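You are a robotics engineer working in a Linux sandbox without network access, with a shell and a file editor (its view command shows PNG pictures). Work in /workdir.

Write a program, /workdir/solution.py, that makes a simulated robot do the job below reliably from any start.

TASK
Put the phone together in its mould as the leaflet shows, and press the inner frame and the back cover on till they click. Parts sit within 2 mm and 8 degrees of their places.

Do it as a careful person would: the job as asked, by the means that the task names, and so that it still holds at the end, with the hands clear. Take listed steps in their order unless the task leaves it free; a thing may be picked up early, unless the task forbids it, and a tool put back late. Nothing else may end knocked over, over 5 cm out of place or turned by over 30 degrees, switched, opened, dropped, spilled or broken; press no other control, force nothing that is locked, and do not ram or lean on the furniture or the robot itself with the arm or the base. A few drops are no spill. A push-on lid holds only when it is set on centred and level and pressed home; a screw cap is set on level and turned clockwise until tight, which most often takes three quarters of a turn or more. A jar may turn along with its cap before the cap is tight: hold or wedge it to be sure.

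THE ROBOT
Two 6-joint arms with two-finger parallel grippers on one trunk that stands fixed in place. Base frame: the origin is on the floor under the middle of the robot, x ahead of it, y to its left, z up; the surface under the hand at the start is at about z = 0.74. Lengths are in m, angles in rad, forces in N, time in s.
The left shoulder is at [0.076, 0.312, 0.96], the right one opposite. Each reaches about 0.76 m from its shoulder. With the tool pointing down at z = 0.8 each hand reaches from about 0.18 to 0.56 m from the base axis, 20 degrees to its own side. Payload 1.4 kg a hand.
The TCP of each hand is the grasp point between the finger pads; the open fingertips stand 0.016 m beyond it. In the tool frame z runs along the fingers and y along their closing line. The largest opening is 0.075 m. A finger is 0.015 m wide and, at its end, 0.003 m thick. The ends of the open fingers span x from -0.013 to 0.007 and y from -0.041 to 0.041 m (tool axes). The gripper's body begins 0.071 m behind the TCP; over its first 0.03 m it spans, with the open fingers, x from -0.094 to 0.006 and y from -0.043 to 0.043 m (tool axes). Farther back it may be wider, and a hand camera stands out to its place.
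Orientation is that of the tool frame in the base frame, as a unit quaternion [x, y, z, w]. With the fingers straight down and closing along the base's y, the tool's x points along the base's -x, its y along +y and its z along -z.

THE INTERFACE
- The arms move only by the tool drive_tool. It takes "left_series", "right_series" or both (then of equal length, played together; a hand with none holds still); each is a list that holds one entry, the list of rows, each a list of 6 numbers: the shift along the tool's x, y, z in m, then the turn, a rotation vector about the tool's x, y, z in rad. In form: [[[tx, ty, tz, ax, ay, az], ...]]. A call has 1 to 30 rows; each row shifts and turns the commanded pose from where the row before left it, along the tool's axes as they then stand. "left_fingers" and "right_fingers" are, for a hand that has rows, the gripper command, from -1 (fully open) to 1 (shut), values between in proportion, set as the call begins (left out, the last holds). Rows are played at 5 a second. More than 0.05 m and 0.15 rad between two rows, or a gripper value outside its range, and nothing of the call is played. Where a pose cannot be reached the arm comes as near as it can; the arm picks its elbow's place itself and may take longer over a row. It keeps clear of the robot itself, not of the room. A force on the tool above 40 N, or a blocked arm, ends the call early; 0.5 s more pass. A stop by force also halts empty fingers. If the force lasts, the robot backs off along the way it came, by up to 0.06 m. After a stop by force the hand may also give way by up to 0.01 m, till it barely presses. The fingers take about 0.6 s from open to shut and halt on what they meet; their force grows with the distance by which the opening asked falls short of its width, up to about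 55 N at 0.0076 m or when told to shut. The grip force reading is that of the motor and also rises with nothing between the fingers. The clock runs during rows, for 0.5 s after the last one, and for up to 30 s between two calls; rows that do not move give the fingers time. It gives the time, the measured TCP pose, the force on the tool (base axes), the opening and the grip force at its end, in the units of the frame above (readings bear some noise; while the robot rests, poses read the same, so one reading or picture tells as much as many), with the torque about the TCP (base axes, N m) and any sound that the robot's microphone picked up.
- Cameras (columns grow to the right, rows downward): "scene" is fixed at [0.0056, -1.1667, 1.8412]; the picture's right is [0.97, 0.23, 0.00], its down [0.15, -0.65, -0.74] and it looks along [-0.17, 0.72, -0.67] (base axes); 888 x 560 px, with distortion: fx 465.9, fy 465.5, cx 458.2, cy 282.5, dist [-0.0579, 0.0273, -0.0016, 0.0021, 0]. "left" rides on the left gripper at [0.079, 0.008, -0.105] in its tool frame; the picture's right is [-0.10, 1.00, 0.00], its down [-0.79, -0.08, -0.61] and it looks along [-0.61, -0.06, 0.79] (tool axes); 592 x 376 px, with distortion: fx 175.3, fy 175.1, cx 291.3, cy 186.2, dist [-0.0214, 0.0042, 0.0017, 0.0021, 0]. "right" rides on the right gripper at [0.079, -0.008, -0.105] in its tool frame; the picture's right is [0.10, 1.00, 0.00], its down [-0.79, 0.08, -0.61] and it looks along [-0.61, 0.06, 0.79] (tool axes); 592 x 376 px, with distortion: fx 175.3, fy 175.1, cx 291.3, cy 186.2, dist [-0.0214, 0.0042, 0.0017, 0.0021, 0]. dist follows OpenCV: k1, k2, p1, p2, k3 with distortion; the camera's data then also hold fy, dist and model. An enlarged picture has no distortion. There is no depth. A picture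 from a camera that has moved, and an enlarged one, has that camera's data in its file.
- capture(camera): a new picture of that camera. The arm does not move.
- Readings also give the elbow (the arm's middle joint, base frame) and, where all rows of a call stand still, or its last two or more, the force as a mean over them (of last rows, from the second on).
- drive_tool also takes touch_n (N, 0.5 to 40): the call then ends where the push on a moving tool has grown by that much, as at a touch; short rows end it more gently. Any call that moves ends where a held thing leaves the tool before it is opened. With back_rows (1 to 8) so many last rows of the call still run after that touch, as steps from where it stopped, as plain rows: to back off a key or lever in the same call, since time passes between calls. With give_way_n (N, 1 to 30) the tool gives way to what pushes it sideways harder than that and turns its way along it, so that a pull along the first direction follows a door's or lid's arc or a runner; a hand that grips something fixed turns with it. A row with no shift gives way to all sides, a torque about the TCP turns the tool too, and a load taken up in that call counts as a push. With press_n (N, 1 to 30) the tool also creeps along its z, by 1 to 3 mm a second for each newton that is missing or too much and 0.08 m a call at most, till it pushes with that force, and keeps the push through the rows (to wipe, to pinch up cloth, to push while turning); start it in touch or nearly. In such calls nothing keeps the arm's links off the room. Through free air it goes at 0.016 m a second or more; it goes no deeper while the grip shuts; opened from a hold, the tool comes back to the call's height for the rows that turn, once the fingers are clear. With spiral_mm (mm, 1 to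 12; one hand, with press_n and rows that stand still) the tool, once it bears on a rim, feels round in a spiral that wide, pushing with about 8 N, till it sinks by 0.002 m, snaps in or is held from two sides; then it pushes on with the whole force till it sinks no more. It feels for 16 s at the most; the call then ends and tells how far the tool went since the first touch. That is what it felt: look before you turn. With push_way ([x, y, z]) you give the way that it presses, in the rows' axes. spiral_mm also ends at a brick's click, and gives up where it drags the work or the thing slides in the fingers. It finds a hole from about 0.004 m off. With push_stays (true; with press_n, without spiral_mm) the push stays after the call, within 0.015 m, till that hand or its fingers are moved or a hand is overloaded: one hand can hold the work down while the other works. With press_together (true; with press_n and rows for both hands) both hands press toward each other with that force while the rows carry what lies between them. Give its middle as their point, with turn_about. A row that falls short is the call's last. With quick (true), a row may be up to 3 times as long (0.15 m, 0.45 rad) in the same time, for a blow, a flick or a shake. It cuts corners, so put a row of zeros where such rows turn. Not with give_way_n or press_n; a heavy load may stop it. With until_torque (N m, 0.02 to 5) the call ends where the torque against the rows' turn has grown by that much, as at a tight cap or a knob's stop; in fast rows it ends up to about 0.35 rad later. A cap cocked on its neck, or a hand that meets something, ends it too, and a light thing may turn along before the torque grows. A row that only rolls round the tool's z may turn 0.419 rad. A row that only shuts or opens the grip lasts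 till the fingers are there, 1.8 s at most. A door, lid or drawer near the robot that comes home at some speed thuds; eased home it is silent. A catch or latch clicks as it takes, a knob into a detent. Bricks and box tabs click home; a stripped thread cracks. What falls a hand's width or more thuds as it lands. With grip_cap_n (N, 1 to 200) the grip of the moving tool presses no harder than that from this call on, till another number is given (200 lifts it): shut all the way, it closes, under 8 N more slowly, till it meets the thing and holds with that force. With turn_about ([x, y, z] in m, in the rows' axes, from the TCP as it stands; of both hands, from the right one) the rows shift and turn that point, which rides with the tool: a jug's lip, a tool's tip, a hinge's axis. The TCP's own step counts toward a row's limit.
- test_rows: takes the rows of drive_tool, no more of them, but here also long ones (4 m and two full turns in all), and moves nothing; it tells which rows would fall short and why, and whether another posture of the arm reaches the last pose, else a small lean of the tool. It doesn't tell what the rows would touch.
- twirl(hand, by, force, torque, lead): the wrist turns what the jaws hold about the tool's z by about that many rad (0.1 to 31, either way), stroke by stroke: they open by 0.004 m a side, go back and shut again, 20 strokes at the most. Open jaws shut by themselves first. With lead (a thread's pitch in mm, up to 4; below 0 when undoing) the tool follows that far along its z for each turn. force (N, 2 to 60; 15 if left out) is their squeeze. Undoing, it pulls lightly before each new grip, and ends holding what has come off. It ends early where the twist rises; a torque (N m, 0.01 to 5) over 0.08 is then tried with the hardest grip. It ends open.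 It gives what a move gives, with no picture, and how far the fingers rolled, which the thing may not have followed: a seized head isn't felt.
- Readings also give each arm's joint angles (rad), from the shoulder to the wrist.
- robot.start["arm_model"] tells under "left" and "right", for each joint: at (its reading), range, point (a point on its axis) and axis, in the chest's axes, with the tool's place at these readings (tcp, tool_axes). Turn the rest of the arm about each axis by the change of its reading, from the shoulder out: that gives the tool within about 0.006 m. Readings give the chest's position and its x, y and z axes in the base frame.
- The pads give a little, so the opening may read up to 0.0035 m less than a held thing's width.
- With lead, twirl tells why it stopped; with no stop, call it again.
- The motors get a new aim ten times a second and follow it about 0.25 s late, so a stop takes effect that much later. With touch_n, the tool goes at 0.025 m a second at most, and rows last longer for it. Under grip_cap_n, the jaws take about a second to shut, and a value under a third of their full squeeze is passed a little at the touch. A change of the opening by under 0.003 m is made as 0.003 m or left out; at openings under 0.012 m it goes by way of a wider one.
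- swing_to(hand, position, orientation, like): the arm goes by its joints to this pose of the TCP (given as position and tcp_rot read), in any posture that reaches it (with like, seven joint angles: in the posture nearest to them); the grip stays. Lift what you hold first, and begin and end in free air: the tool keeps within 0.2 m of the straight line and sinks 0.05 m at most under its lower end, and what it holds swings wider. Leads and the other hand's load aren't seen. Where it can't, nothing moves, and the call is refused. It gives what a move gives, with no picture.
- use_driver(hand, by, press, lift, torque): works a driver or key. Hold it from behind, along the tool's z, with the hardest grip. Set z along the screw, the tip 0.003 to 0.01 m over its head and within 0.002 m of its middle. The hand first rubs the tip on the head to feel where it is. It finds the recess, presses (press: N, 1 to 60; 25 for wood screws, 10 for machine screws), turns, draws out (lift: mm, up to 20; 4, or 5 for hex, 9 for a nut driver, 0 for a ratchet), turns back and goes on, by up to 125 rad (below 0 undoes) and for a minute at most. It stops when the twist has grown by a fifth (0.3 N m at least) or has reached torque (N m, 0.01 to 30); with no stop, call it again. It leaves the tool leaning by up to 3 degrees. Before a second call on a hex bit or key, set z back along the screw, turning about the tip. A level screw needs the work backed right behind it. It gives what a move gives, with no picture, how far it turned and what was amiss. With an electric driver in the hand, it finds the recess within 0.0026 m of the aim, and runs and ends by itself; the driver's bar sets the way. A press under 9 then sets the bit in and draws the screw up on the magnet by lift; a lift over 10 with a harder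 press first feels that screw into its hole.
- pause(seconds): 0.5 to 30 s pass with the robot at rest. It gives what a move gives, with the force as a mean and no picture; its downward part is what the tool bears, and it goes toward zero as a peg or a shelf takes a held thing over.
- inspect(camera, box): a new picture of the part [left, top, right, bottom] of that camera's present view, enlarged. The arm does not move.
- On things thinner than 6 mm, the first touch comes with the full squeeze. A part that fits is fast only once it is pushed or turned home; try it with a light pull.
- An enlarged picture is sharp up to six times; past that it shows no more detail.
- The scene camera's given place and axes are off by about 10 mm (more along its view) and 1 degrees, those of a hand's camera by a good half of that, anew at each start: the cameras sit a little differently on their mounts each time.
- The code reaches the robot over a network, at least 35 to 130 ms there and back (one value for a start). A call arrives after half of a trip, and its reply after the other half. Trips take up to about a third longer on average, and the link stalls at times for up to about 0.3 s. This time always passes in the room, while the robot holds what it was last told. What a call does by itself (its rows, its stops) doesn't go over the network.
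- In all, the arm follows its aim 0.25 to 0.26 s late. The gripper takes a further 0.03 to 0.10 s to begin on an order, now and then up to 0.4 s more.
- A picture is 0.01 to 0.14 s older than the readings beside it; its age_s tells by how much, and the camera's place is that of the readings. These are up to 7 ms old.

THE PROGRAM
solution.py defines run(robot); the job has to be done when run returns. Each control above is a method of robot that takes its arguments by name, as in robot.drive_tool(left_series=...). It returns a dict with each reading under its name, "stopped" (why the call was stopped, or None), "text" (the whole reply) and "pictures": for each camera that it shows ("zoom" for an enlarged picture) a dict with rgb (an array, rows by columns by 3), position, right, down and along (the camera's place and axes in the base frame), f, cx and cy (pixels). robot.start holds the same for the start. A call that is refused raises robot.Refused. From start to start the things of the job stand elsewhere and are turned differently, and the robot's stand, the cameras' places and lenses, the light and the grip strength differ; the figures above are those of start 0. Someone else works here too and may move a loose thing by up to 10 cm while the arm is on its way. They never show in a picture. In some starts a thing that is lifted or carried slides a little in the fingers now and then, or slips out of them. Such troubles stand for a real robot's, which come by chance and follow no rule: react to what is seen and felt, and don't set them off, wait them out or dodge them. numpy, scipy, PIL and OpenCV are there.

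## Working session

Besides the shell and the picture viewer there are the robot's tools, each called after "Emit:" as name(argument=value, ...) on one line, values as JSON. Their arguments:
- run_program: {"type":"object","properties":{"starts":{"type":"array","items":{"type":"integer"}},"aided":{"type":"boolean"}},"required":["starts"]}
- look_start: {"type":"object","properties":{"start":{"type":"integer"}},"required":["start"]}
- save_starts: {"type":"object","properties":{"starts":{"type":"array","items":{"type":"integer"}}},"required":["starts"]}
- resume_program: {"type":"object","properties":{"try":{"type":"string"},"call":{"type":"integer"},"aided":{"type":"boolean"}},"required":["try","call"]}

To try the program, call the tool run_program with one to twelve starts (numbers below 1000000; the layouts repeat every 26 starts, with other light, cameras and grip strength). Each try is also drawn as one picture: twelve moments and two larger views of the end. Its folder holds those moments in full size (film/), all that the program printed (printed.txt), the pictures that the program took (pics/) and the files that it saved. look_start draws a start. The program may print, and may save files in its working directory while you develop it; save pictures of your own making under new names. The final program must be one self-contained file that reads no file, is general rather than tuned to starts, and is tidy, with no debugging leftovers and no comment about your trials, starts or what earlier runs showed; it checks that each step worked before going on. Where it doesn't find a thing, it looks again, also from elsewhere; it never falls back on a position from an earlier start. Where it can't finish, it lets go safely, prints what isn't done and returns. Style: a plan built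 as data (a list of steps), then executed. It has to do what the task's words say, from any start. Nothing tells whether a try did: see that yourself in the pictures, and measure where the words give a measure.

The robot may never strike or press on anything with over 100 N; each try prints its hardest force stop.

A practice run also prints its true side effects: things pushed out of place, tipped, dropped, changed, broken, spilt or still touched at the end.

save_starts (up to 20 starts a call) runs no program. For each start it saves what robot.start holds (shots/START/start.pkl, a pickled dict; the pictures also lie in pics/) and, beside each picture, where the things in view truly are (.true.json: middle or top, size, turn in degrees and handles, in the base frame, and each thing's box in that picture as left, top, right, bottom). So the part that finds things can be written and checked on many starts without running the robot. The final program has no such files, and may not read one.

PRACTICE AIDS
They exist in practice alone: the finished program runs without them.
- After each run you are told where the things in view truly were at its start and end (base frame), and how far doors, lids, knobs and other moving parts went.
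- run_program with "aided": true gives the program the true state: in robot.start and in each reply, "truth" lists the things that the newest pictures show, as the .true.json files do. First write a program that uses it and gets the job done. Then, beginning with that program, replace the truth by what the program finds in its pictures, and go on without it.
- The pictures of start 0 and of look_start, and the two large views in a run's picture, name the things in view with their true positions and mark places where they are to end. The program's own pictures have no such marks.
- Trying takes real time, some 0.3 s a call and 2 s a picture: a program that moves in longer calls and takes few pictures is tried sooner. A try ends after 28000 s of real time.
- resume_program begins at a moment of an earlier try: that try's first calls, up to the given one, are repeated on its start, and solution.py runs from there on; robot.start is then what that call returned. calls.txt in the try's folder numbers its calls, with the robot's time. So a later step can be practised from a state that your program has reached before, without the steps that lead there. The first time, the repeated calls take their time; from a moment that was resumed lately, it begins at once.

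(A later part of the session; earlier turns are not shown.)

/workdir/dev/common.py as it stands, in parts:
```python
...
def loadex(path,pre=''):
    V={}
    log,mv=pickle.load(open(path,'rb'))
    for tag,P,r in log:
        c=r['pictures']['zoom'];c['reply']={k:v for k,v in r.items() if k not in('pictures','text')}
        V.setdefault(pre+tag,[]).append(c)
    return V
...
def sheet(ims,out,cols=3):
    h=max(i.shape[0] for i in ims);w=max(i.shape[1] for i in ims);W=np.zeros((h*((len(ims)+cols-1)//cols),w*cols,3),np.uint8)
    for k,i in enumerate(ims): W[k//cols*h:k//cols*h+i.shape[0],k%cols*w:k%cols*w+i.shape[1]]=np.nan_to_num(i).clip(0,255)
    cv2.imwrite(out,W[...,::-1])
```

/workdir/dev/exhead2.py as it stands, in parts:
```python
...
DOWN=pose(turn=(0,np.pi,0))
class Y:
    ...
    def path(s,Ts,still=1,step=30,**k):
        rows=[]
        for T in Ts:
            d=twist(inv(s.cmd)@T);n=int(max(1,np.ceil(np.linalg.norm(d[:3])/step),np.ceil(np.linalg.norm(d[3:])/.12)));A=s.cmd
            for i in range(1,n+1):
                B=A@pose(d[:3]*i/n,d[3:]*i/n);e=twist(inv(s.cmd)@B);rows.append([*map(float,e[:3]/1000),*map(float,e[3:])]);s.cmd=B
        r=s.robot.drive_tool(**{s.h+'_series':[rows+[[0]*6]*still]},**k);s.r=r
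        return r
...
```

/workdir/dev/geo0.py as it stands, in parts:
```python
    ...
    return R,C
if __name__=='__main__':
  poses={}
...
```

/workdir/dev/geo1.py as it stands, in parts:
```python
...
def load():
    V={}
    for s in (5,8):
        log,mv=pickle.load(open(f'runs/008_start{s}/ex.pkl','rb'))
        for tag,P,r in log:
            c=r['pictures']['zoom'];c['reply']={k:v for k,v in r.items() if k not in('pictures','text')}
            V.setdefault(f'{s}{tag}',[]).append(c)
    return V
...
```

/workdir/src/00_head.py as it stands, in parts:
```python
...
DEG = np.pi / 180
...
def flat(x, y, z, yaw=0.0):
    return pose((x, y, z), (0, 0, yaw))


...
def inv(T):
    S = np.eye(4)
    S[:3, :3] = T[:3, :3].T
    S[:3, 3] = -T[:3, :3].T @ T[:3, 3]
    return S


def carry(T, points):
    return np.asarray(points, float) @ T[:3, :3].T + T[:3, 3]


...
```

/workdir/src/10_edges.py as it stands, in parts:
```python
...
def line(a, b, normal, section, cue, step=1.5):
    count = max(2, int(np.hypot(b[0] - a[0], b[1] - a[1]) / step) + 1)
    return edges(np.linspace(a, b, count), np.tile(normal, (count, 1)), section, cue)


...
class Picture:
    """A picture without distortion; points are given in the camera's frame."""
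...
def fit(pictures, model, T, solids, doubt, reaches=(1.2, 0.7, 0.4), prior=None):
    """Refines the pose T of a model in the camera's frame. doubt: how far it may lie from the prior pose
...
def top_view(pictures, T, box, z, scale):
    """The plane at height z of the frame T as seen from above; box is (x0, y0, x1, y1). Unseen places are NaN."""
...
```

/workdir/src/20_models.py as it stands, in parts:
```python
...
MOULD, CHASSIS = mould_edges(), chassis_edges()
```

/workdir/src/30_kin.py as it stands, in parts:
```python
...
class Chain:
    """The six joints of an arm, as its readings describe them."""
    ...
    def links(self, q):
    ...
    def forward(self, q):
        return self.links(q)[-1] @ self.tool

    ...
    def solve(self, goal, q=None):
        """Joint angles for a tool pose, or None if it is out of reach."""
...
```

```bash
cd /workdir; cat > dev/t5.py <<'E'
from common import *
log=pickle.load(open(sys.argv[1],'rb'))
st=pickle.load(open('shots/5/start.pkl','rb'));ch=Chain(st,'right')
t0=log[0][3]
for tag,q,r,t,p in log:
    print(tag,r['time_s'],round(t-t0,1),(np.array(r['right_joint angles'])[ch.JOINTS]-q)/DEG,np.array(r['right_position'])*1000-ch.forward(q)[:3,3],list(p))
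print(log[-3][2]['text'])
E
python3 dev/t5.py runs/010_start5/ex.pkl
```

```text
go 2.0 0.0 [-0.31 -0.73  0.49  0.61 -0.61 -0.43] [-3.2 -2.2  3.6] []
pause 3.0 0.8 [-0.31 -0.73  0.49  0.61 -0.61 -0.43] [-3.2 -2.2  3.6] []
pause 4.1 1.7 [-0.31 -0.73  0.49  0.61 -0.61 -0.43] [-3.2 -2.1  3.6] []
pause 5.1 2.5 [-0.31 -0.73  0.49  0.61 -0.61 -0.43] [-3.1 -2.   3.6] []
pause 6.2 4.4 [-0.31 -0.73  0.49  0.61 -0.61 -0.43] [-3.1 -2.   3.6] []
pause 7.2 5.3 [-0.26 -0.73  0.38  0.61 -0.61 -0.43] [-3.1 -1.9  3.6] []
pause 8.2 6.1 [-0.26 -0.73  0.38  0.61 -0.61 -0.43] [-3.  -1.8  3.6] []
pause 9.3 7.0 [-0.26 -0.73  0.38  0.61 -0.61 -0.43] [-3.  -1.8  3.6] []
pause 10.3 7.9 [-0.26 -0.73  0.38  0.61 -0.61 -0.43] [-3.  -1.7  3.5] []
pause 11.4 9.7 [-0.26 -0.73  0.38  0.61 -0.61 -0.43] [-3.  -1.7  3.5] []
pause 12.4 10.5 [-0.26 -0.73  0.38  0.61 -0.61 -0.43] [-2.7 -1.7  3.4] []
pause 13.5 11.3 [-0.26 -0.62  0.38  0.49 -0.61 -0.43] [-2.7 -1.6  3.4] []
pause 14.5 12.2 [-0.26 -0.62  0.38  0.49 -0.61 -0.43] [-2.7 -1.6  3.4] []
pause3 18.1 14.5 [-0.26 -0.62  0.32  0.49 -0.61 -0.43] [-2.6 -1.4  3.4] []
pause3 21.6 17.8 [-0.26 -0.62  0.32  0.49 -0.61 -0.43] [-2.5 -1.3  3.3] []
pause3 25.2 20.1 [-0.26 -0.62  0.32  0.49 -0.61 -0.43] [-2.4 -0.9  3.5] []
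pause3 28.7 23.2 [-0.14 -0.62  0.32  0.49 -0.61 -0.43] [-2.4 -0.8  3.4] []
zero 29.5 23.8 [-0.14 -0.62  0.32  0.49 -0.61 -0.43] [-2.4 -0.8  3.4] []
zero 30.2 24.4 [-0.14 -0.62  0.32  0.49 -0.61 -0.43] [-2.3 -0.8  3.4] []
zero 31.0 26.0 [-0.14 -0.62  0.32  0.49 -0.61 -0.43] [-2.3 -0.7  3.4] []
zero 31.7 26.6 [-0.14 -0.62  0.32  0.49 -0.61 -0.43] [-2.3 -0.7  3.4] []
zero 32.5 27.1 [-0.14 -0.5   0.32  0.49 -0.61 -0.43] [-2.3 -0.7  3.4] []
zero 33.3 27.8 [-0.14 -0.5   0.2   0.49 -0.61 -0.43] [-2.3 -0.7  3.4] []
tiny 34.0 28.4 [-0.15 -0.52  0.22  0.49 -0.61 -0.44] [-2.3 -0.9  3.4] []
pause 35.1 29.1 [-0.14 -0.5   0.2   0.49 -0.61 -0.43] [-2.2 -0.7  3.4] []
tiny 35.8 29.7 [-0.17 -0.53  0.24  0.48 -0.61 -0.46] [-2.2 -0.9  3.4] []
pause 36.9 31.4 [-0.14 -0.5   0.2   0.49 -0.61 -0.43] [-2.2 -0.7  3.4] []
tiny 37.6 32.0 [-0.18 -0.54  0.26  0.47 -0.61 -0.47] [-2.1 -0.9  3.4] []
pause 38.7 32.7 [-0.14 -0.5   0.2   0.49 -0.61 -0.43] [-2.1 -0.6  3.4] []
tiny 39.4 33.3 [-0.19 -0.55  0.27  0.46 -0.61 -0.48] [-2.1 -1.   3.4] []
pause 40.5 34.1 [-0.14 -0.5   0.2   0.49 -0.61 -0.43] [-2.  -0.5  3.4] []
tiny 41.2 34.6 [-0.2  -0.56  0.29  0.46 -0.61 -0.49] [-2.  -1.   3.4] []
pause 42.3 36.3 [-0.14 -0.5   0.2   0.49 -0.61 -0.43] [-2.  -0.5  3.4] []
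tiny 43.0 36.8 [-0.21 -0.57  0.31  0.45 -0.5  -0.5 ] [-1.9 -1.1  3.4] []
pause 44.1 37.5 [-0.14 -0.5   0.09  0.49 -0.5  -0.43] [-1.9 -0.4  3.4] []
2mm 44.8 38.1 [-0.45 -0.66  0.38  0.3  -0.5  -0.56] [-1.2 -2.   3.3] []
pause 45.9 38.8 [-0.33 -0.66  0.38  0.3  -0.5  -0.56] [-1.2 -2.   3.3] []
pause 46.9 39.5 [-0.33 -0.66  0.38  0.3  -0.5  -0.56] [-1.1 -1.9  3.3] []
pause 48.0 41.1 [-0.33 -0.6   0.27  0.3  -0.5  -0.56] [-1.1 -1.8  3.3] []
2mm 48.7 41.7 [-0.39 -0.58  0.23  0.26 -0.5  -0.45] [-0.3 -1.6  3.4] []
pause 49.8 42.4 [-0.39 -0.58  0.23  0.14 -0.5  -0.45] [-0.3 -1.5  3.5] []
pause 50.8 43.1 [-0.39 -0.58  0.23  0.14 -0.5  -0.45] [-0.2 -1.4  3.5] []
pause 51.9 43.8 [-0.39 -0.58  0.23  0.14 -0.5  -0.45] [-0.2 -1.4  3.5] []
2mm 52.6 44.5 [-0.51 -0.62  0.48 -0.01 -0.5  -0.51] [-0.4 -2.4  2.6] []
pause 53.6 46.0 [-0.51 -0.62  0.48 -0.01 -0.5  -0.51] [-0.4 -2.3  2.6] []
pause 54.7 46.8 [-0.51 -0.62  0.37 -0.01 -0.5  -0.51] [-0.4 -2.2  2.6] []
pause 55.8 47.5 [-0.4  -0.62  0.37 -0.01 -0.5  -0.51] [-0.4 -2.2  2.6] []
2mm 56.5 48.1 [-0.45 -0.72  0.57 -0.06 -0.5  -0.46] [-0.1 -1.7  2.9] []
pause 57.6 48.8 [-0.45 -0.72  0.45 -0.06 -0.5  -0.46] [ 0.  -1.6  2.9] []
pause 58.6 49.6 [-0.45 -0.72  0.45 -0.06 -0.5  -0.46] [ 0.  -1.5  2.9] []
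pause 59.6 51.2 [-0.45 -0.72  0.45 -0.06 -0.5  -0.46] [ 0.  -1.4  2.9] []
2mm 60.4 51.8 [-0.46 -0.71  0.43 -0.22 -0.5  -0.57] [ 1.3 -1.7  3.4] []
pause 61.4 52.5 [-0.46 -0.71  0.37 -0.22 -0.5  -0.57] [ 1.2 -1.7  3.4] []
pause 62.6 53.3 [-0.46 -0.65  0.37 -0.22 -0.5  -0.57] [ 1.2 -1.6  3.4] []
pause 63.6 54.0 [-0.46 -0.65  0.37 -0.22 -0.5  -0.57] [ 1.2 -1.6  3.4] []
2mm 64.4 55.5 [-0.4  -0.75  0.64 -0.38 -0.5  -0.52] [ 0.5 -1.3  3.2] []
pause 65.5 56.3 [-0.4  -0.75  0.53 -0.38 -0.5  -0.52] [ 0.6 -1.3  3.3] []
pause 66.5 57.1 [-0.4  -0.75  0.53 -0.38 -0.5  -0.52] [ 0.6 -1.2  3.3] []
pause 67.6 57.9 [-0.4  -0.75  0.53 -0.38 -0.5  -0.52] [ 0.6 -1.1  3.3] []
2mm 68.3 58.5 [-0.4  -0.69  0.34 -0.43 -0.5  -0.51] [ 1.7 -0.5  2.8] []
pause 69.4 59.2 [-0.4  -0.69  0.34 -0.43 -0.5  -0.51] [ 1.8 -0.4  2.8] []
pause 70.4 61.0 [-0.4  -0.69  0.34 -0.43 -0.5  -0.51] [ 1.8 -0.4  2.8] []
pause 71.5 61.7 [-0.4  -0.69  0.34 -0.43 -0.5  -0.51] [ 1.8 -0.3  2.8] []
2mm 72.2 62.4 [-0.34 -0.8   0.73 -0.6  -0.5  -0.57] [ 1.1 -0.8  2.8] []
pause 73.3 63.2 [-0.34 -0.8   0.62 -0.6  -0.5  -0.57] [ 1.1 -0.8  2.8] []
pause 74.3 63.9 [-0.34 -0.8   0.62 -0.6  -0.5  -0.57] [ 1.1 -0.7  2.8] []
pause 75.4 64.6 [-0.34 -0.8   0.62 -0.6  -0.5  -0.57] [ 1.1 -0.6  2.8] []
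swing 76.1 66.1 [-0.34 -0.8   0.62 -0.6  -0.5  -0.57] [ 1.1 -0.6  2.8] []
pause 77.2 66.8 [-0.34 -0.8   0.62 -0.6  -0.5  -0.57] [ 1.2 -0.5  2.8] []
swing 77.9 67.4 [-0.27 -0.71  0.56 -0.64 -0.5  -0.51] [1.3 0.1 2.7] []
pause 79.0 68.1 [-0.27 -0.71  0.56 -0.64 -0.5  -0.51] [1.4 0.2 2.7] []
swing 79.7 68.7 [-0.21 -0.91  0.92 -0.79 -0.5  -0.44] [0.5 0.2 2.7] []
pause 80.8 69.4 [-0.21 -0.91  0.92 -0.79 -0.5  -0.44] [0.5 0.3 2.7] []
swing 81.5 71.0 [-0.15 -0.88  0.64 -0.65 -0.5  -0.38] [0.9 0.5 3.2] []
pause 82.6 71.7 [-0.15 -0.88  0.64 -0.77 -0.5  -0.38] [1.1 0.9 3.3] []
swing 83.3 72.3 [-0.26 -0.82  0.44 -0.62 -0.5  -0.38] [1.5 0.8 3.2] []
pause 84.4 73.1 [-0.26 -0.82  0.44 -0.62 -0.5  -0.38] [1.6 0.9 3.3] []
swing 85.2 73.7 [-0.26 -0.82  0.64 -0.71 -0.5  -0.49] [1.4 0.1 3.2] []
pause 86.2 74.6 [-0.26 -0.82  0.64 -0.71 -0.5  -0.49] [1.5 0.2 3.2] []
swing 87.0 76.2 [-0.26 -0.9   0.53 -0.53 -0.5  -0.49] [1.5 0.3 3.8] []
pause 88.0 76.8 [-0.26 -0.9   0.47 -0.53 -0.5  -0.49] [1.5 0.3 3.8] []
swing 88.8 77.5 [-0.26 -0.85  0.42 -0.46 -0.5  -0.49] [1.9 0.4 4.6] []
pause 89.8 78.2 [-0.26 -0.85  0.42 -0.46 -0.5  -0.49] [1.8 0.4 4.6] []
swing 90.6 78.8 [-0.26 -0.93  0.25 -0.28 -0.5  -0.49] [1.8 0.4 5.5] []
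pause 91.6 79.4 [-0.26 -0.93  0.25 -0.28 -0.5  -0.49] [1.8 0.4 5.5] []
swing 92.4 80.8 [-0.26 -0.34  0.58 -0.63 -0.5  -0.49] [-0.1 -0.5 -0.5] []
pause 93.5 81.6 [-0.26 -0.34  0.58 -0.63 -0.5  -0.49] [ 0.2 -0.4 -0.5] []
swing 94.3 82.2 [ 0.45 -0.93  0.85 -0.76 -0.5   0.16] [-1.3  4.5  3.6] []
pause 95.3 83.0 [ 0.45 -0.93  0.74 -0.87 -0.5   0.16] [-0.9  4.6  3.7] []
swing 96.1 83.5 [ 0.33 -0.75 -0.38  0.46 -0.5   0.16] [-0.5  4.7  7.3] []
pause 97.2 84.3 [ 0.33 -0.75 -0.38  0.46 -0.5   0.16] [-0.5  4.6  7.3] []
swing 98.0 85.9 [ 0.1   1.39 -0.24  0.65 -0.5   0.15] [-5.   0.3 -7.6] []
pause 99.0 86.6 [ 0.1   1.39 -0.24  0.65 -0.38  0.15] [-5.1  0.1 -7.7] []
zero 99.8 87.2 [ 0.1   1.39 -0.24  0.65 -0.38  0.15] [-5.1  0.1 -7.6] []
time_s: 98.0
left_position: [0.2874, 0.4205, 0.9648]
left_tcp_rot: [-0.002, 1.0, 0.007, -0.007]
left_force: [-0.5, -0.6, 0.4]
left_moment: [0.02, -0.01, -0.02]
left_grip_width: 0.075
left_gripper_force: 0.1
left_joint angles: [-0.408, 0.103, 0.0, 1.78, 1.265, 1.588, -0.405]
left_elbow: [0.103, 0.319, 1.2231]
right_position: [0.418, -0.1011, 0.8244]
right_tcp_rot: [0.001, 1.0, -0.002, -0.015]
right_force: [8.1, 4.6, -0.5]
right_moment: [0.01, 0.12, -0.06]
right_grip_width: 0.075
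right_gripper_force: 0.1
right_joint angles: [0.456, 0.831, 0.0, 1.283, 1.059, 1.562, 0.457]
right_elbow: [0.2529, -0.205, 1.1379]
chest position: [0.0001, -0.0001, 0.9601]
chest axes: [[1.0, 0.0, 0.0], [0.0, 1.0, 0.0], [0.0, 0.0, 1.0]]
```

```bash
cd /workdir; cat > dev/ex_a.py <<'E'
import time
def run(robot):
    y=Y(robot,'right');log=[]
    T=flat(400,-100,835)@DOWN;q0=y.ch.solve(T);E=np.eye(6)*DEG
    def go(tag,qs,still=0,**k):
        r=y.path([y.ch.forward(q) for q in qs],still=still,**k)
        log.append((tag,qs[-1].copy(),{k:v for k,v in r.items() if k not in('pictures','text')}))
    go('go',[q0],1)
    for j in (0,5,4):
        for d in [1,2,3,2,1,0,-1,0]: go(f'fast{j}',[q0+d*E[j]])
    last=0
    for d in [1,2,3,2,1,0,-1,0]:
        go('slow0',[q0+(last+(d-last)*k/8)*E[0] for k in range(1,9)]);last=d
    for f in (0,-1,0.5,-1): go('finger',[q0],2,right_fingers=f)
    for j in (1,2,3):
        for d in list(np.arange(0,3.01,.15))+list(np.arange(2.85,-1.5,-.15)): go(f'stair{j}',[q0+d*E[j]])
        go('back',[q0])
    for j in (1,2,3):
        for A in (.6,.9,1.2,1.5,1.8,2.1,2.5):
            for s in (1,1,-1,-1): go(f'pulse{j} {s*A}',[q0+s*A*E[j],q0])
    pickle.dump(log,open('ex.pkl','wb'))
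E
cat src/00_head.py src/10_edges.py src/20_models.py src/30_kin.py dev/exhead2.py dev/ex_a.py > solution.py; python3 -c "
import pickle;st=pickle.load(open('shots/5/start.pkl','rb'));print(st['arm_model']['right'],st['right_elbow'],st['right_position'],st['right_joint angles'],st['chest position'])"
```

```text
{'at': [0.31573, 0.28117, 0.0, 1.55771, 1.2891, 1.55823, 0.31468], 'range': [[-2.58309, 3.01942], [-1.53589, 2.05949], [0.0, 0.0], [0.03491, 3.05433], [-1.53589, 1.53589], [0.03491, 3.10669], [-2.05949, 2.05949]], 'point': [[0.06, -0.3, -0.0409], [0.079, -0.2938, 0.0], [0.079, -0.2938, 0.0], [0.1486, -0.271, 0.2536], [0.3883, -0.1927, 0.2466], [0.4268, -0.1802, 0.1731], [0.3896, -0.1919, 0.1373]], 'axis': [[0.0, 0.0, 1.0], [-0.3105, 0.9506, 0.0], [0.0, 0.0, 0.0], [-0.3105, 0.9506, 0.0], [-0.3105, 0.9506, 0.0], [-0.9505, -0.3105, -0.0136], [0.0091, 0.0161, -0.9998]], 'slides': [False, False, False, False, False, False, False], 'tcp': [0.3468, -0.1898, 0.0059], 'tool_axes': [[-1.0, -0.0011, -0.0091], [-0.0013, 0.9999, 0.0161], [0.0091, 0.0161, -0.9998]]} [0.1487, -0.271, 1.214] [0.3466, -0.19, 0.9658] [0.316, 0.281, 0.0, 1.559, 1.29, 1.559, 0.314] [0.0001, -0.0001, 0.9601]
```

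Emit:
run_program(starts=[5])

```text
start 5: the program ran to its end; ended at 243 s after 274 calls; force stops 0; side effects: none; picture: runs/011_start5/film.png
truly, at the start (base frame, m): green logic board middle [0.338, -0.165, 0.752], turned -87.0 degrees; yellow charging board middle [0.338, 0.125, 0.752], turned -94.0 degrees; large rear camera middle [0.398, -0.155, 0.753], turned -84.0 degrees; small rear camera middle [0.398, -0.215, 0.753], turned -92.0 degrees; tiny selfie camera middle [0.353, -0.22, 0.752], turned -87.0 degrees; earpiece middle [0.313, -0.22, 0.752], turned -94.0 degrees; loudspeaker middle [0.338, 0.185, 0.752], turned -84.0 degrees; vibration motor middle [0.398, 0.125, 0.752], turned -92.0 degrees; slim battery middle [0.501, -0.015, 0.752], turned -87.0 degrees; dark blue inner frame middle [0.498, 0.133, 0.752], turned -90.0 degrees; orange back cover middle [0.498, -0.163, 0.752], turned -90.0 degrees; stripped phone chassis middle [0.393, -0.015, 0.755], turned -90.0 degrees; aluminium phone mould middle [0.393, -0.015, 0.753], turned -90.0 degrees; blue parts mat middle [0.413, -0.015, 0.745], turned -90.0 degrees; phone leaflet middle [0.673, 0.044, 0.873], turned -91.0 degrees
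truly, at the end (base frame, m): green logic board middle [0.338, -0.165, 0.752], turned -87.0 degrees; yellow charging board middle [0.338, 0.125, 0.752], turned -94.0 degrees; large rear camera middle [0.398, -0.155, 0.753], turned -84.0 degrees; small rear camera middle [0.398, -0.215, 0.753], turned -92.0 degrees; tiny selfie camera middle [0.353, -0.22, 0.752], turned -87.0 degrees; earpiece middle [0.313, -0.22, 0.752], turned -94.0 degrees; loudspeaker middle [0.338, 0.185, 0.752], turned -84.0 degrees; vibration motor middle [0.398, 0.125, 0.752], turned -92.0 degrees; slim battery middle [0.501, -0.015, 0.752], turned -87.0 degrees; dark blue inner frame middle [0.498, 0.133, 0.752], turned -90.0 degrees; orange back cover middle [0.498, -0.163, 0.752], turned -90.0 degrees; stripped phone chassis middle [0.393, -0.015, 0.755], turned -90.0 degrees; aluminium phone mould middle [0.393, -0.015, 0.753], turned -90.0 degrees; blue parts mat middle [0.413, -0.015, 0.745], turned -90.0 degrees; phone leaflet middle [0.673, 0.044, 0.873], turned -91.0 degrees
```

```bash
cd /workdir; cat > dev/t6.py <<'E'
from common import *
from scipy.optimize import least_squares
log=pickle.load(open(sys.argv[1],'rb'))
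st=pickle.load(open('shots/5/start.pkl','rb'));ch=Chain(st,'right')
def est(r,h='right'):
    q0=np.array(r[h+'_joint angles'])[ch.JOINTS];R=Rotation.from_quat(r[h+'_tcp_rot'])
    def res(q):
        F=ch.links(q);T=F[-1]@ch.tool
        return np.r_[(q-q0)/.0007,(T[:3,3]-1000*np.array(r[h+'_position']))/.1,(carry(F[1],ch.points[2])-1000*np.array(r[h+'_elbow']))/.1,(Rotation.from_matrix(T[:3,:3])*R.inv()).as_rotvec()/.0008]
    s=least_squares(res,q0);return s.x,s.fun
q0=log[0][1];R=[];last=None;rows={}
for tag,q,r in log:
    x,f=est(r);R.append(f)
    if tag.startswith('stair'): j=int(tag[5]);rows.setdefault(tag,[]).append(((q-q0)[j]/DEG,(x-q0)/DEG))
    elif tag.startswith('pulse'): j=int(tag[5]);print(tag,'%.2f -> %.2f'%((last-q0)[j]/DEG,(x-q0)[j]/DEG),((x-last)/DEG)[1:4],end='\n' if len(R)%2 else '   |  ')
    else: print(tag,(x-q)/DEG)
    last=x
print(np.mean(R,0),np.std(R,0))
im=np.full((900,1500,3),255,np.uint8)
for k,(t,v) in enumerate(rows.items()):
    def P(i,a): return (int(20+i*9+k*490),int(600-a*170))
    for a in (-1,0,1,2,3): cv2.line(im,P(0,a),P(51,a),(220,220,220))
    for i in range(1,len(v)):
        cv2.line(im,P(i-1,v[i-1][0]),P(i,v[i][0]),(0,0,0))
        for j,c in ((1,(255,0,0)),(2,(0,160,0)),(3,(0,0,255))): cv2.line(im,P(i-1,v[i-1][1][j]),P(i,v[i][1][j]),c);cv2.circle(im,P(i,v[i][1][j]),2,c,-1)
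cv2.imwrite('pics/stair.png',im)
E
python3 dev/t6.py runs/011_start5/ex.pkl
```

```text
go [-0.31 -0.75  0.54  0.54 -0.62 -0.55]
fast0 [-0.36 -0.56  0.36  0.5  -0.51 -0.04]
fast0 [-0.22 -0.56  0.26  0.48 -0.34 -0.03]
fast0 [-0.36 -0.5   0.21  0.31 -0.38 -0.02]
fast0 [ 0.27 -0.33 -0.06  0.41 -0.4  -0.14]
fast0 [ 0.25 -0.32 -0.11  0.33 -0.33 -0.08]
fast0 [ 0.28 -0.34 -0.04  0.23 -0.31 -0.04]
fast0 [ 0.14 -0.36 -0.07  0.23 -0.4  -0.11]
fast0 [-0.44 -0.34 -0.07  0.35 -0.3  -0.01]
fast5 [-0.22 -0.3  -0.09  0.3  -0.29 -0.21]
fast5 [-0.21 -0.32 -0.1   0.32 -0.3  -0.41]
fast5 [-0.19 -0.31 -0.09  0.34 -0.33 -0.44]
fast5 [-0.2  -0.32 -0.1   0.25 -0.31  0.29]
fast5 [-0.22 -0.29 -0.14  0.37 -0.31  0.59]
fast5 [-0.19 -0.3  -0.14  0.29 -0.3   0.49]
fast5 [-0.18 -0.3  -0.12  0.29 -0.3   0.53]
fast5 [-0.18 -0.3  -0.12  0.29 -0.3  -0.36]
fast4 [-0.35 -0.35 -0.1   0.21 -0.63 -0.39]
fast4 [-0.19 -0.28 -0.15  0.42 -0.58 -0.36]
fast4 [-0.25 -0.23 -0.21  0.4  -0.53 -0.34]
fast4 [-0.13 -0.25 -0.18  0.27  0.3  -0.25]
fast4 [-0.15 -0.27 -0.13  0.3   0.5  -0.26]
fast4 [-0.14 -0.29 -0.16  0.4   0.57 -0.25]
fast4 [-0.16 -0.3  -0.17  0.22  0.47 -0.26]
fast4 [-0.11 -0.29 -0.14  0.21 -0.29 -0.24]
slow0 [-0.44 -0.29 -0.12  0.19 -0.24 -0.09]
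slow0 [-0.49 -0.28 -0.15  0.24 -0.21 -0.01]
slow0 [-0.59 -0.21 -0.3   0.31 -0.24 -0.07]
slow0 [ 0.08 -0.18 -0.28  0.35 -0.26  0.1 ]
slow0 [ 0.39 -0.22 -0.25  0.31 -0.23  0.1 ]
slow0 [ 0.15 -0.26 -0.17  0.21 -0.27  0.06]
slow0 [ 0.47 -0.27 -0.11  0.22 -0.13  0.15]
slow0 [-0.19 -0.27 -0.16  0.22 -0.1   0.11]
finger [-0.2  -0.26 -0.16  0.22 -0.12  0.11]
finger [-0.19 -0.26 -0.16  0.22 -0.12 -0.  ]
finger [-0.19 -0.29 -0.09  0.12 -0.1   0.11]
finger [-0.2  -0.27 -0.11  0.19 -0.12  0.11]
back [-0.28 -0.07 -0.38  0.23 -0.22  0.01]
back [ 0.08 -0.1   0.4  -0.06 -0.    0.21]
back [ 0.01 -0.23  0.33 -0.58 -0.08  0.18]
pulse1 0.6 -0.23 -> -0.20 [ 0.02 -0.01  0.18]
pulse1 0.6 -0.20 -> -0.21 [-0.01  0.08 -0.09]   |  pulse1 -0.6 -0.21 -> -0.21 [-0.   -0.    0.02]
pulse1 -0.6 -0.21 -> -0.20 [ 0.02  0.03 -0.01]   |  pulse1 0.9 -0.20 -> -0.21 [-0.01 -0.03  0.1 ]
pulse1 0.9 -0.21 -> -0.19 [0.02 0.04 0.19]   |  pulse1 -0.9 -0.19 -> -0.19 [-0.   -0.03  0.06]
pulse1 -0.9 -0.19 -> -0.09 [ 0.1  -0.02 -0.15]   |  pulse1 1.2 -0.09 -> -0.19 [-0.1   0.03 -0.03]
pulse1 1.2 -0.19 -> 0.04 [ 0.23 -0.07  0.32]   |  pulse1 -1.2 0.04 -> -0.04 [-0.08 -0.04 -0.09]
pulse1 -1.2 -0.04 -> -0.06 [-0.02 -0.09  0.12]   |  pulse1 1.5 -0.06 -> 0.01 [0.07 0.04 0.01]
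pulse1 1.5 0.01 -> 0.10 [ 0.09 -0.06  0.01]   |  pulse1 -1.5 0.10 -> -0.39 [-0.48  0.27 -0.11]
pulse1 -1.5 -0.39 -> -0.40 [-0.01 -0.03 -0.16]   |  pulse1 1.8 -0.40 -> 0.05 [ 0.45 -0.05  0.17]
pulse1 1.8 0.05 -> 0.21 [ 0.16 -0.02  0.1 ]   |  pulse1 -1.8 0.21 -> -0.23 [-0.44 -0.2   0.05]
pulse1 -1.8 -0.23 -> -0.35 [-0.12  0.03 -0.11]   |  pulse1 2.1 -0.35 -> 0.69 [ 1.04 -0.05  0.27]
pulse1 2.1 0.69 -> 0.62 [-0.07  0.02 -0.24]   |  pulse1 -2.1 0.62 -> -0.71 [-1.33  0.16  0.07]
pulse1 -2.1 -0.71 -> -0.72 [-0.01  0.39 -0.39]   |  pulse1 2.5 -0.72 -> 0.97 [ 1.69 -0.26  0.27]
pulse1 2.5 0.97 -> 1.06 [ 0.09 -0.09  0.14]   |  pulse1 -2.5 1.06 -> -0.57 [-1.63 -0.07 -0.09]
pulse1 -2.5 -0.57 -> -0.84 [-0.27  0.13 -0.24]   |  pulse2 0.6 0.44 -> 0.41 [ 0.06 -0.02  0.09]
pulse2 0.6 0.41 -> 0.47 [ 0.07  0.06 -0.01]   |  pulse2 -0.6 0.47 -> 0.26 [ 0.12 -0.21 -0.01]
pulse2 -0.6 0.26 -> 0.31 [0.01 0.04 0.12]   |  pulse2 0.9 0.31 -> 0.46 [-0.01  0.16  0.04]
pulse2 0.9 0.46 -> 0.48 [ 0.01  0.02 -0.  ]   |  pulse2 -0.9 0.48 -> 0.11 [ 0.03 -0.37  0.02]
pulse2 -0.9 0.11 -> 0.01 [ 0.12 -0.1  -0.01]   |  pulse2 1.2 0.01 -> 0.21 [0.   0.2  0.17]
pulse2 1.2 0.21 -> 0.37 [-0.01  0.16 -0.26]   |  pulse2 -1.2 0.37 -> -0.00 [ 0.04 -0.37  0.18]
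pulse2 -1.2 -0.00 -> -0.01 [ 0.04 -0.    0.1 ]   |  pulse2 1.5 -0.01 -> 0.79 [-0.03  0.8  -0.11]
pulse2 1.5 0.79 -> 0.69 [ 0.01 -0.1   0.05]   |  pulse2 -1.5 0.69 -> 0.12 [ 0.01 -0.57 -0.21]
pulse2 -1.5 0.12 -> -0.00 [-0.01 -0.13 -0.17]   |  pulse2 1.8 -0.00 -> 0.93 [0.02 0.93 0.16]
pulse2 1.8 0.93 -> 0.75 [ 0.01 -0.18 -0.09]   |  pulse2 -1.8 0.75 -> -0.25 [ 0.02 -1.    0.08]
pulse2 -1.8 -0.25 -> -0.25 [-0.01  0.01 -0.13]   |  pulse2 2.1 -0.25 -> 0.76 [-0.    1.    0.19]
pulse2 2.1 0.76 -> 0.66 [-0.02 -0.1  -0.26]   |  pulse2 -2.1 0.66 -> -0.16 [ 0.01 -0.81 -0.03]
pulse2 -2.1 -0.16 -> -0.05 [0.  0.1 0. ]   |  pulse2 2.5 -0.05 -> 0.33 [-0.01  0.39  0.07]
pulse2 2.5 0.33 -> 0.42 [0.03 0.09 0.25]   |  pulse2 -2.5 0.42 -> 0.05 [-0.03 -0.37 -0.3 ]
pulse2 -2.5 0.05 -> -0.01 [ 0.01 -0.06 -0.16]   |  pulse3 0.6 -0.42 -> -0.05 [0.02 0.23 0.37]
pulse3 0.6 -0.05 -> -0.00 [-0.01 -0.01  0.05]   |  pulse3 -0.6 -0.00 -> -0.22 [ 0.01  0.04 -0.22]
pulse3 -0.6 -0.22 -> -0.21 [-0.03  0.1   0.01]   |  pulse3 0.9 -0.21 -> 0.13 [ 0.11 -0.08  0.34]
pulse3 0.9 0.13 -> 0.07 [-0.08  0.11 -0.06]   |  pulse3 -0.9 0.07 -> -0.24 [ 0.01  0.04 -0.31]
pulse3 -0.9 -0.24 -> -0.51 [ 0.06 -0.05 -0.26]   |  pulse3 1.2 -0.51 -> -0.34 [-0.07  0.08  0.16]
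pulse3 1.2 -0.34 -> 0.01 [-0.    0.02  0.36]   |  pulse3 -1.2 0.01 -> -0.69 [ 0.01 -0.01 -0.7 ]
pulse3 -1.2 -0.69 -> -0.64 [-0.   -0.11  0.05]   |  pulse3 1.5 -0.64 -> 0.04 [0.03 0.01 0.68]
pulse3 1.5 0.04 -> 0.27 [ 0.11 -0.08  0.23]   |  pulse3 -1.5 0.27 -> -0.42 [-0.1   0.04 -0.69]
pulse3 -1.5 -0.42 -> -0.43 [ 0.02  0.   -0.01]   |  pulse3 1.8 -0.43 -> 0.10 [0.02 0.06 0.53]
pulse3 1.8 0.10 -> 0.17 [-0.03 -0.    0.07]   |  pulse3 -1.8 0.17 -> -0.59 [-0.01 -0.01 -0.76]
pulse3 -1.8 -0.59 -> -0.65 [ 0.06 -0.04 -0.06]   |  pulse3 2.1 -0.65 -> -0.12 [-0.07  0.02  0.53]
pulse3 2.1 -0.12 -> 0.43 [ 0.11 -0.09  0.55]   |  pulse3 -2.1 0.43 -> -0.76 [-0.12  0.09 -1.19]
pulse3 -2.1 -0.76 -> -0.79 [-0.01 -0.03 -0.03]   |  pulse3 2.5 -0.79 -> 0.03 [0.07 0.05 0.82]
pulse3 2.5 0.03 -> 0.28 [-0.03  0.06  0.25]   |  pulse3 -2.5 0.28 -> -0.47 [-0.02  0.   -0.75]
pulse3 -2.5 -0.47 -> -0.76 [ 0.08 -0.03 -0.29]   |  [ 0.73  0.15  0.16 -0.04 -0.2   0.49  0.15  0.02  0.07  0.74 -0.5   0.56 -0.28  0.18  0.57] [0.89 0.86 0.96 0.79 0.83 0.6  0.63 0.81 0.86 2.54 2.04 2.56 0.85 0.98 0.71]
```

View /workdir/pics/stair.png

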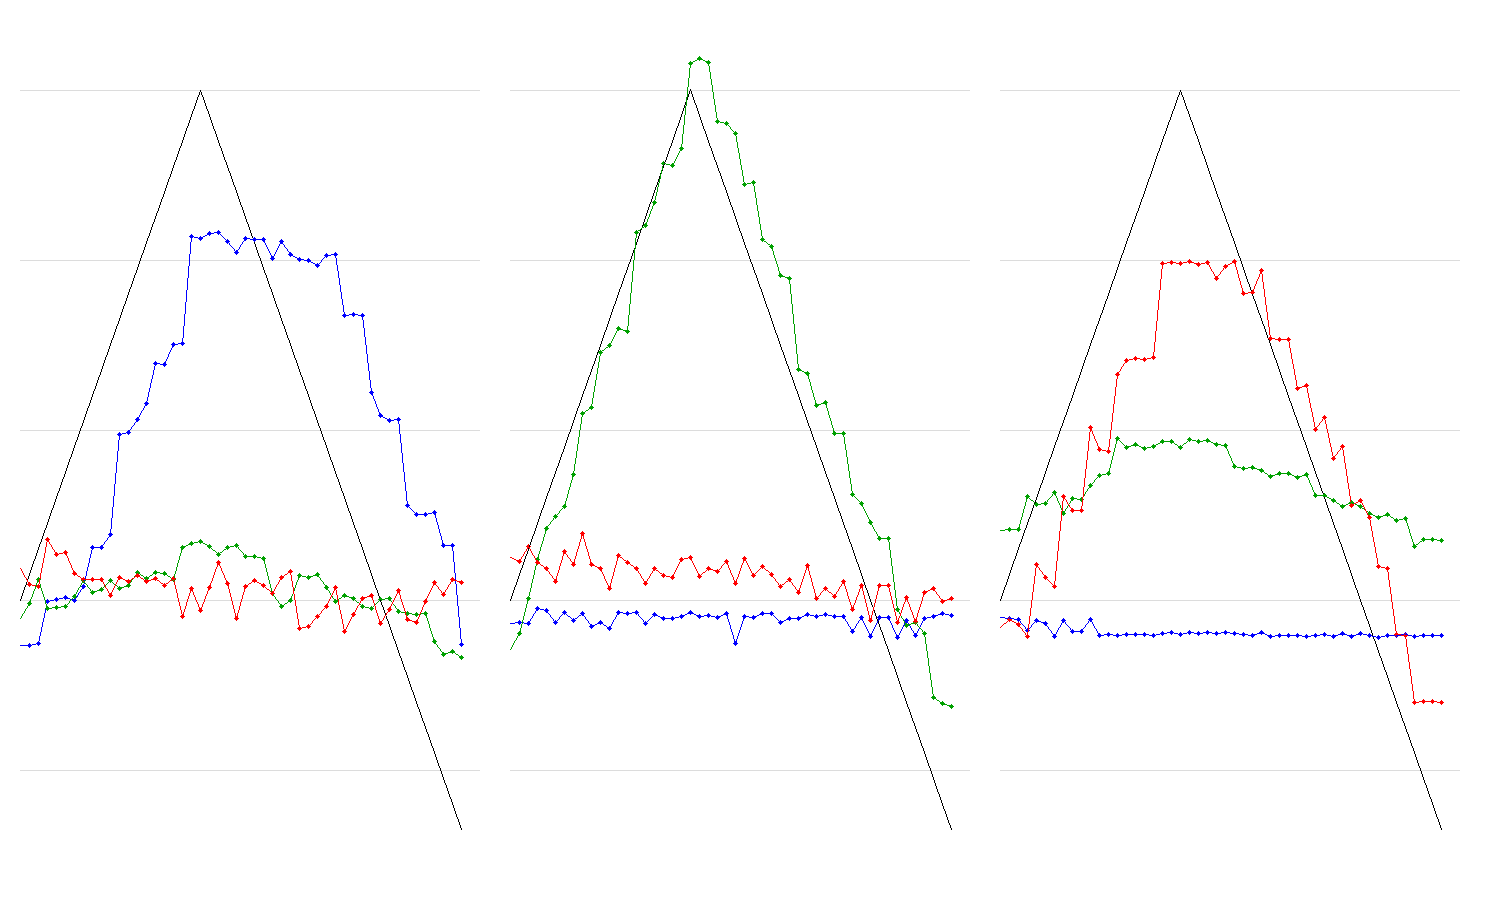

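```bash
cd /workdir; cat > dev/p0.py <<'E'
from common import *
V={**loadex('runs/008_start5/ex.pkl','5'),**loadex('runs/008_start8/ex.pkl','8')}
P=pickle.load(open('dev/poses4.pkl','rb'))
for t in V:
    if t in P:
        eye=inv(P[t])[:3,3]
        hits=[]
        for c in V[t]:
            p=Picture(c);d=inv(P[t])[:3,:3]@np.r_[(p.size/2-p.centre)/p.f,1];h=eye-d*eye[2]/d[2];hits.append((round(p.f/175,1),int(h[0]),int(h[1])))
        f=fit([Picture(c) for c in V[t]],MOULD+CHASSIS,P[t],[],[.1,.1,.1,.001,.001,.001],(.4,))
        print(t,round(f.share,2),eye.round(),hits)
    else: print(t,len(V[t]))
E
python3 dev/p0.py
```

```text
5r1 0.93 [-26. -21. 169.] [(1.7, 0, 2), (4.0, 52, -2), (3.9, -50, 10)]
5r2 0.97 [  4. -39. 167.] [(1.8, 1, -5), (3.9, 52, -9), (3.9, -51, 2)]
5r3 0.95 [ 40. -31. 164.] [(1.7, 9, -9), (3.8, 59, -15), (4.0, -43, -2)]
5r4 0.88 [ 61.  -2. 153.] [(1.7, 20, -7), (3.8, 67, -14), (4.0, -31, -2)]
5r5 0.9 [ 53.  35. 150.] [(1.7, 25, 0), (3.9, 74, -7), (3.9, -24, 4)]
5r6 0.35 [228. -31. 155.] [(5.0, 164, -60), (1.6, 25, 14), (1.9, 188, -36)]
5r7 0.16 [272. -40. 160.] [(5.9, 214, -87), (5.9, 219, -48), (1.6, 23, 20)]
5r8 0.65 [239.  23. 159.] [(5.9, 211, -5), (5.9, 153, 1), (1.6, 10, 15)]
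5r9 0.61 [235. 130. 168.] [(2.0, 161, 101), (4.9, 206, 104), (1.6, -11, 8)]
5r10 0.76 [ 150. -126.  165.] [(4.9, 149, -60), (1.6, 7, 10), (2.0, 173, -39)]
5r11 0.83 [ 202. -121.  165.] [(5.9, 199, -84), (6.0, 203, -44), (1.6, 58, 17)]
5r12 0.87 [175. -53. 167.] [(5.9, 198, -1), (5.9, 138, 6), (1.6, 55, 16)]
5r13 0.94 [154.  30. 173.] [(2.0, 150, 100), (4.9, 197, 104), (1.6, 38, 79)]
5Fr 16
5l14 0.96 [  6. -40. 169.] [(1.8, 2, 4), (3.9, 54, 5), (4.0, -51, 6)]
5l15 0.84 [-41.   2. 158.] [(1.7, 1, -2), (4.0, 55, -2), (3.8, -47, -2)]
5l16 0.92 [-27.  30. 159.] [(1.7, -1, -3), (4.0, 53, -4), (3.8, -52, -3)]
5l17 0.23 [-226.  -31.  166.] [(6.0, -134, -59), (5.9, -195, -59), (1.6, 12, -3)]
5l18 0.74 [-197.   27.  172.] [(5.9, -134, 0), (1.6, 9, -5)]
5l19 0.67 [-214.  131.  180.] [(2.0, -144, 101), (4.0, -94, 100), (3.9, -192, 101), (1.6, 5, -10)]
5l20 0.77 [-106.  131.  166.] [(4.0, 3, 106), (1.6, -2, -4)]
5l21 0.79 [-174. -125.  165.] [(5.9, -135, -51), (5.9, -196, -50), (1.6, -18, 4)]
5l22 0.91 [-145.  -63.  168.] [(6.0, -137, 11), (1.5, -19, 4)]
5l23 0.89 [-148.   26.  175.] [(2.0, -143, 109), (3.9, -94, 109), (4.0, -191, 111), (1.5, -32, 70)]
5l24 0.98 [-25.   2. 162.] [(4.0, 3, 114), (1.5, 27, 78)]
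5Fl 16
8r1 0.96 [-29. -40. 166.] [(1.8, 0, -1), (4.0, 53, -3), (3.9, -51, 2)]
8r2 0.97 [  4. -48. 164.] [(1.7, 2, -1), (3.9, 53, -3), (3.9, -50, 2)]
8r3 0.95 [ 36. -33. 165.] [(1.7, 4, 0), (3.8, 55, -3), (4.0, -50, 2)]
8r4 0.92 [ 46.   0. 159.] [(1.7, 3, 2), (3.8, 53, -1), (4.0, -50, 4)]
8r5 0.93 [ 31.  32. 162.] [(1.7, 0, 4), (3.9, 53, 0), (3.9, -52, 5)]
8r6 0.49 [209. -30. 169.] [(4.9, 149, -51), (1.6, -8, 18), (1.9, 172, -24)]
8r7 0.21 [258. -38. 169.] [(5.9, 204, -76), (5.9, 205, -35), (1.6, -10, 23)]
8r8 0.65 [224.  24. 172.] [(5.9, 200, 6), (5.9, 138, 9), (1.6, -8, 15)]
8r9 0.68 [221. 130. 181.] [(2.0, 146, 111), (4.9, 195, 117), (1.6, -10, 11)]
8r10 0.7 [ 152. -132.  163.] [(5.0, 153, -54), (1.6, 2, 8), (2.0, 177, -29)]
8r11 0.84 [ 206. -126.  164.] [(6.0, 207, -80), (6.0, 209, -38), (1.6, 59, 13)]
8r12 0.86 [177. -61. 165.] [(5.9, 204, 5), (5.9, 143, 8), (1.6, 60, 11)]
8r13 0.93 [153.  20. 173.] [(2.0, 153, 105), (4.9, 201, 114), (1.6, 41, 74)]
8Fr 16
8l14 0.96 [  1. -45. 180.] [(1.7, -6, -3), (3.9, 48, -5), (4.0, -63, 0)]
8l15 0.39 [-65.  19. 166.] [(1.7, -17, 3), (4.0, 40, 2), (3.8, -70, 5)]
8l16 0.87 [-34.  52. 163.] [(1.7, -12, 7), (4.0, 43, 5), (3.8, -66, 8)]
8l17 0.29 [-232.  -12.  172.] [(6.0, -141, -55), (6.0, -205, -52), (1.6, 5, -1)]
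8l18 0.55 [-205.   45.  177.] [(5.9, -143, 5), (1.6, 4, -6)]
8l19 0.64 [-223.  149.  185.] [(2.0, -152, 103), (4.0, -100, 101), (3.9, -202, 105), (1.6, 6, -21)]
8l20 0.76 [-120.  149.  168.] [(4.0, -8, 109), (1.6, -16, -9)]
8l21 0.81 [-184. -126.  178.] [(5.9, -139, -57), (5.9, -204, -53), (1.6, -14, -1)]
8l22 0.92 [-156.  -66.  179.] [(5.9, -144, 5), (1.5, -21, -4)]
8l23 0.91 [-159.   23.  187.] [(2.0, -148, 102), (3.9, -98, 100), (4.0, -200, 105), (1.5, -33, 60)]
8l24 0.96 [-37.  -4. 169.] [(4.0, -6, 102), (1.5, 16, 67)]
8Fl 16
```

```bash
cd /workdir; cat > dev/p1.py <<'E'
from common import *
import json
V={**loadex('runs/008_start5/ex.pkl','5'),**loadex('runs/008_start8/ex.pkl','8')}
P=pickle.load(open('dev/poses4.pkl','rb'))
W=flat(393,-15,753,-np.pi/2)
def truth(s):
    out={}
    for f in glob.glob(f'shots/{s}/pics/*.true.json'):
        for t in json.load(open(f))['things']:
            out[t['name']]=(inv(W)@flat(*(1000*np.array(t['centre'][:2])),750,t['yaw']*DEG),1000*np.array(t['size']))
    return out
TR={s:truth(s) for s in '58'}
VIEWS={'green logic board':('r10','r6'),'yellow charging board':('l21','l17'),'large rear camera':('r12','r8'),'small rear camera':('r12','r8'),'tiny selfie camera':('r11','r7'),'earpiece':('r11','r7'),'loudspeaker':('l21','l17'),'vibration motor':('l22','l18'),'slim battery':('l24','l20'),'dark blue inner frame':('l23','l19'),'orange back cover':('r13','r9')}
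def tv(tag,T,half,z,scale):
    im=top_view([Picture(c) for c in V[tag]],P[tag]@T,(-half[0],-half[1],half[0],half[1]),z,scale);return np.ascontiguousarray(np.nan_to_num(im)[::-1]).astype(np.uint8)
if __name__=='__main__':
    ims=[]
    for n in list(VIEWS)[:8]:
        for s,k in (('5',0),('8',0),('5',1),('8',1)):
            T,size=TR[s][n];h=max(size[:2])/2+7
            im=tv(s+VIEWS[n][k],T,(h,h),size[2],190/h);cv2.putText(im,f'{n[:14]} {h:.1f}',(2,12),0,.45,(255,255,0));ims.append(im)
    sheet(ims[:16],'pics/parts_a.png',4);sheet(ims[16:],'pics/parts_b.png',4)
E
python3 dev/p1.py
```

```text
(no output)
```

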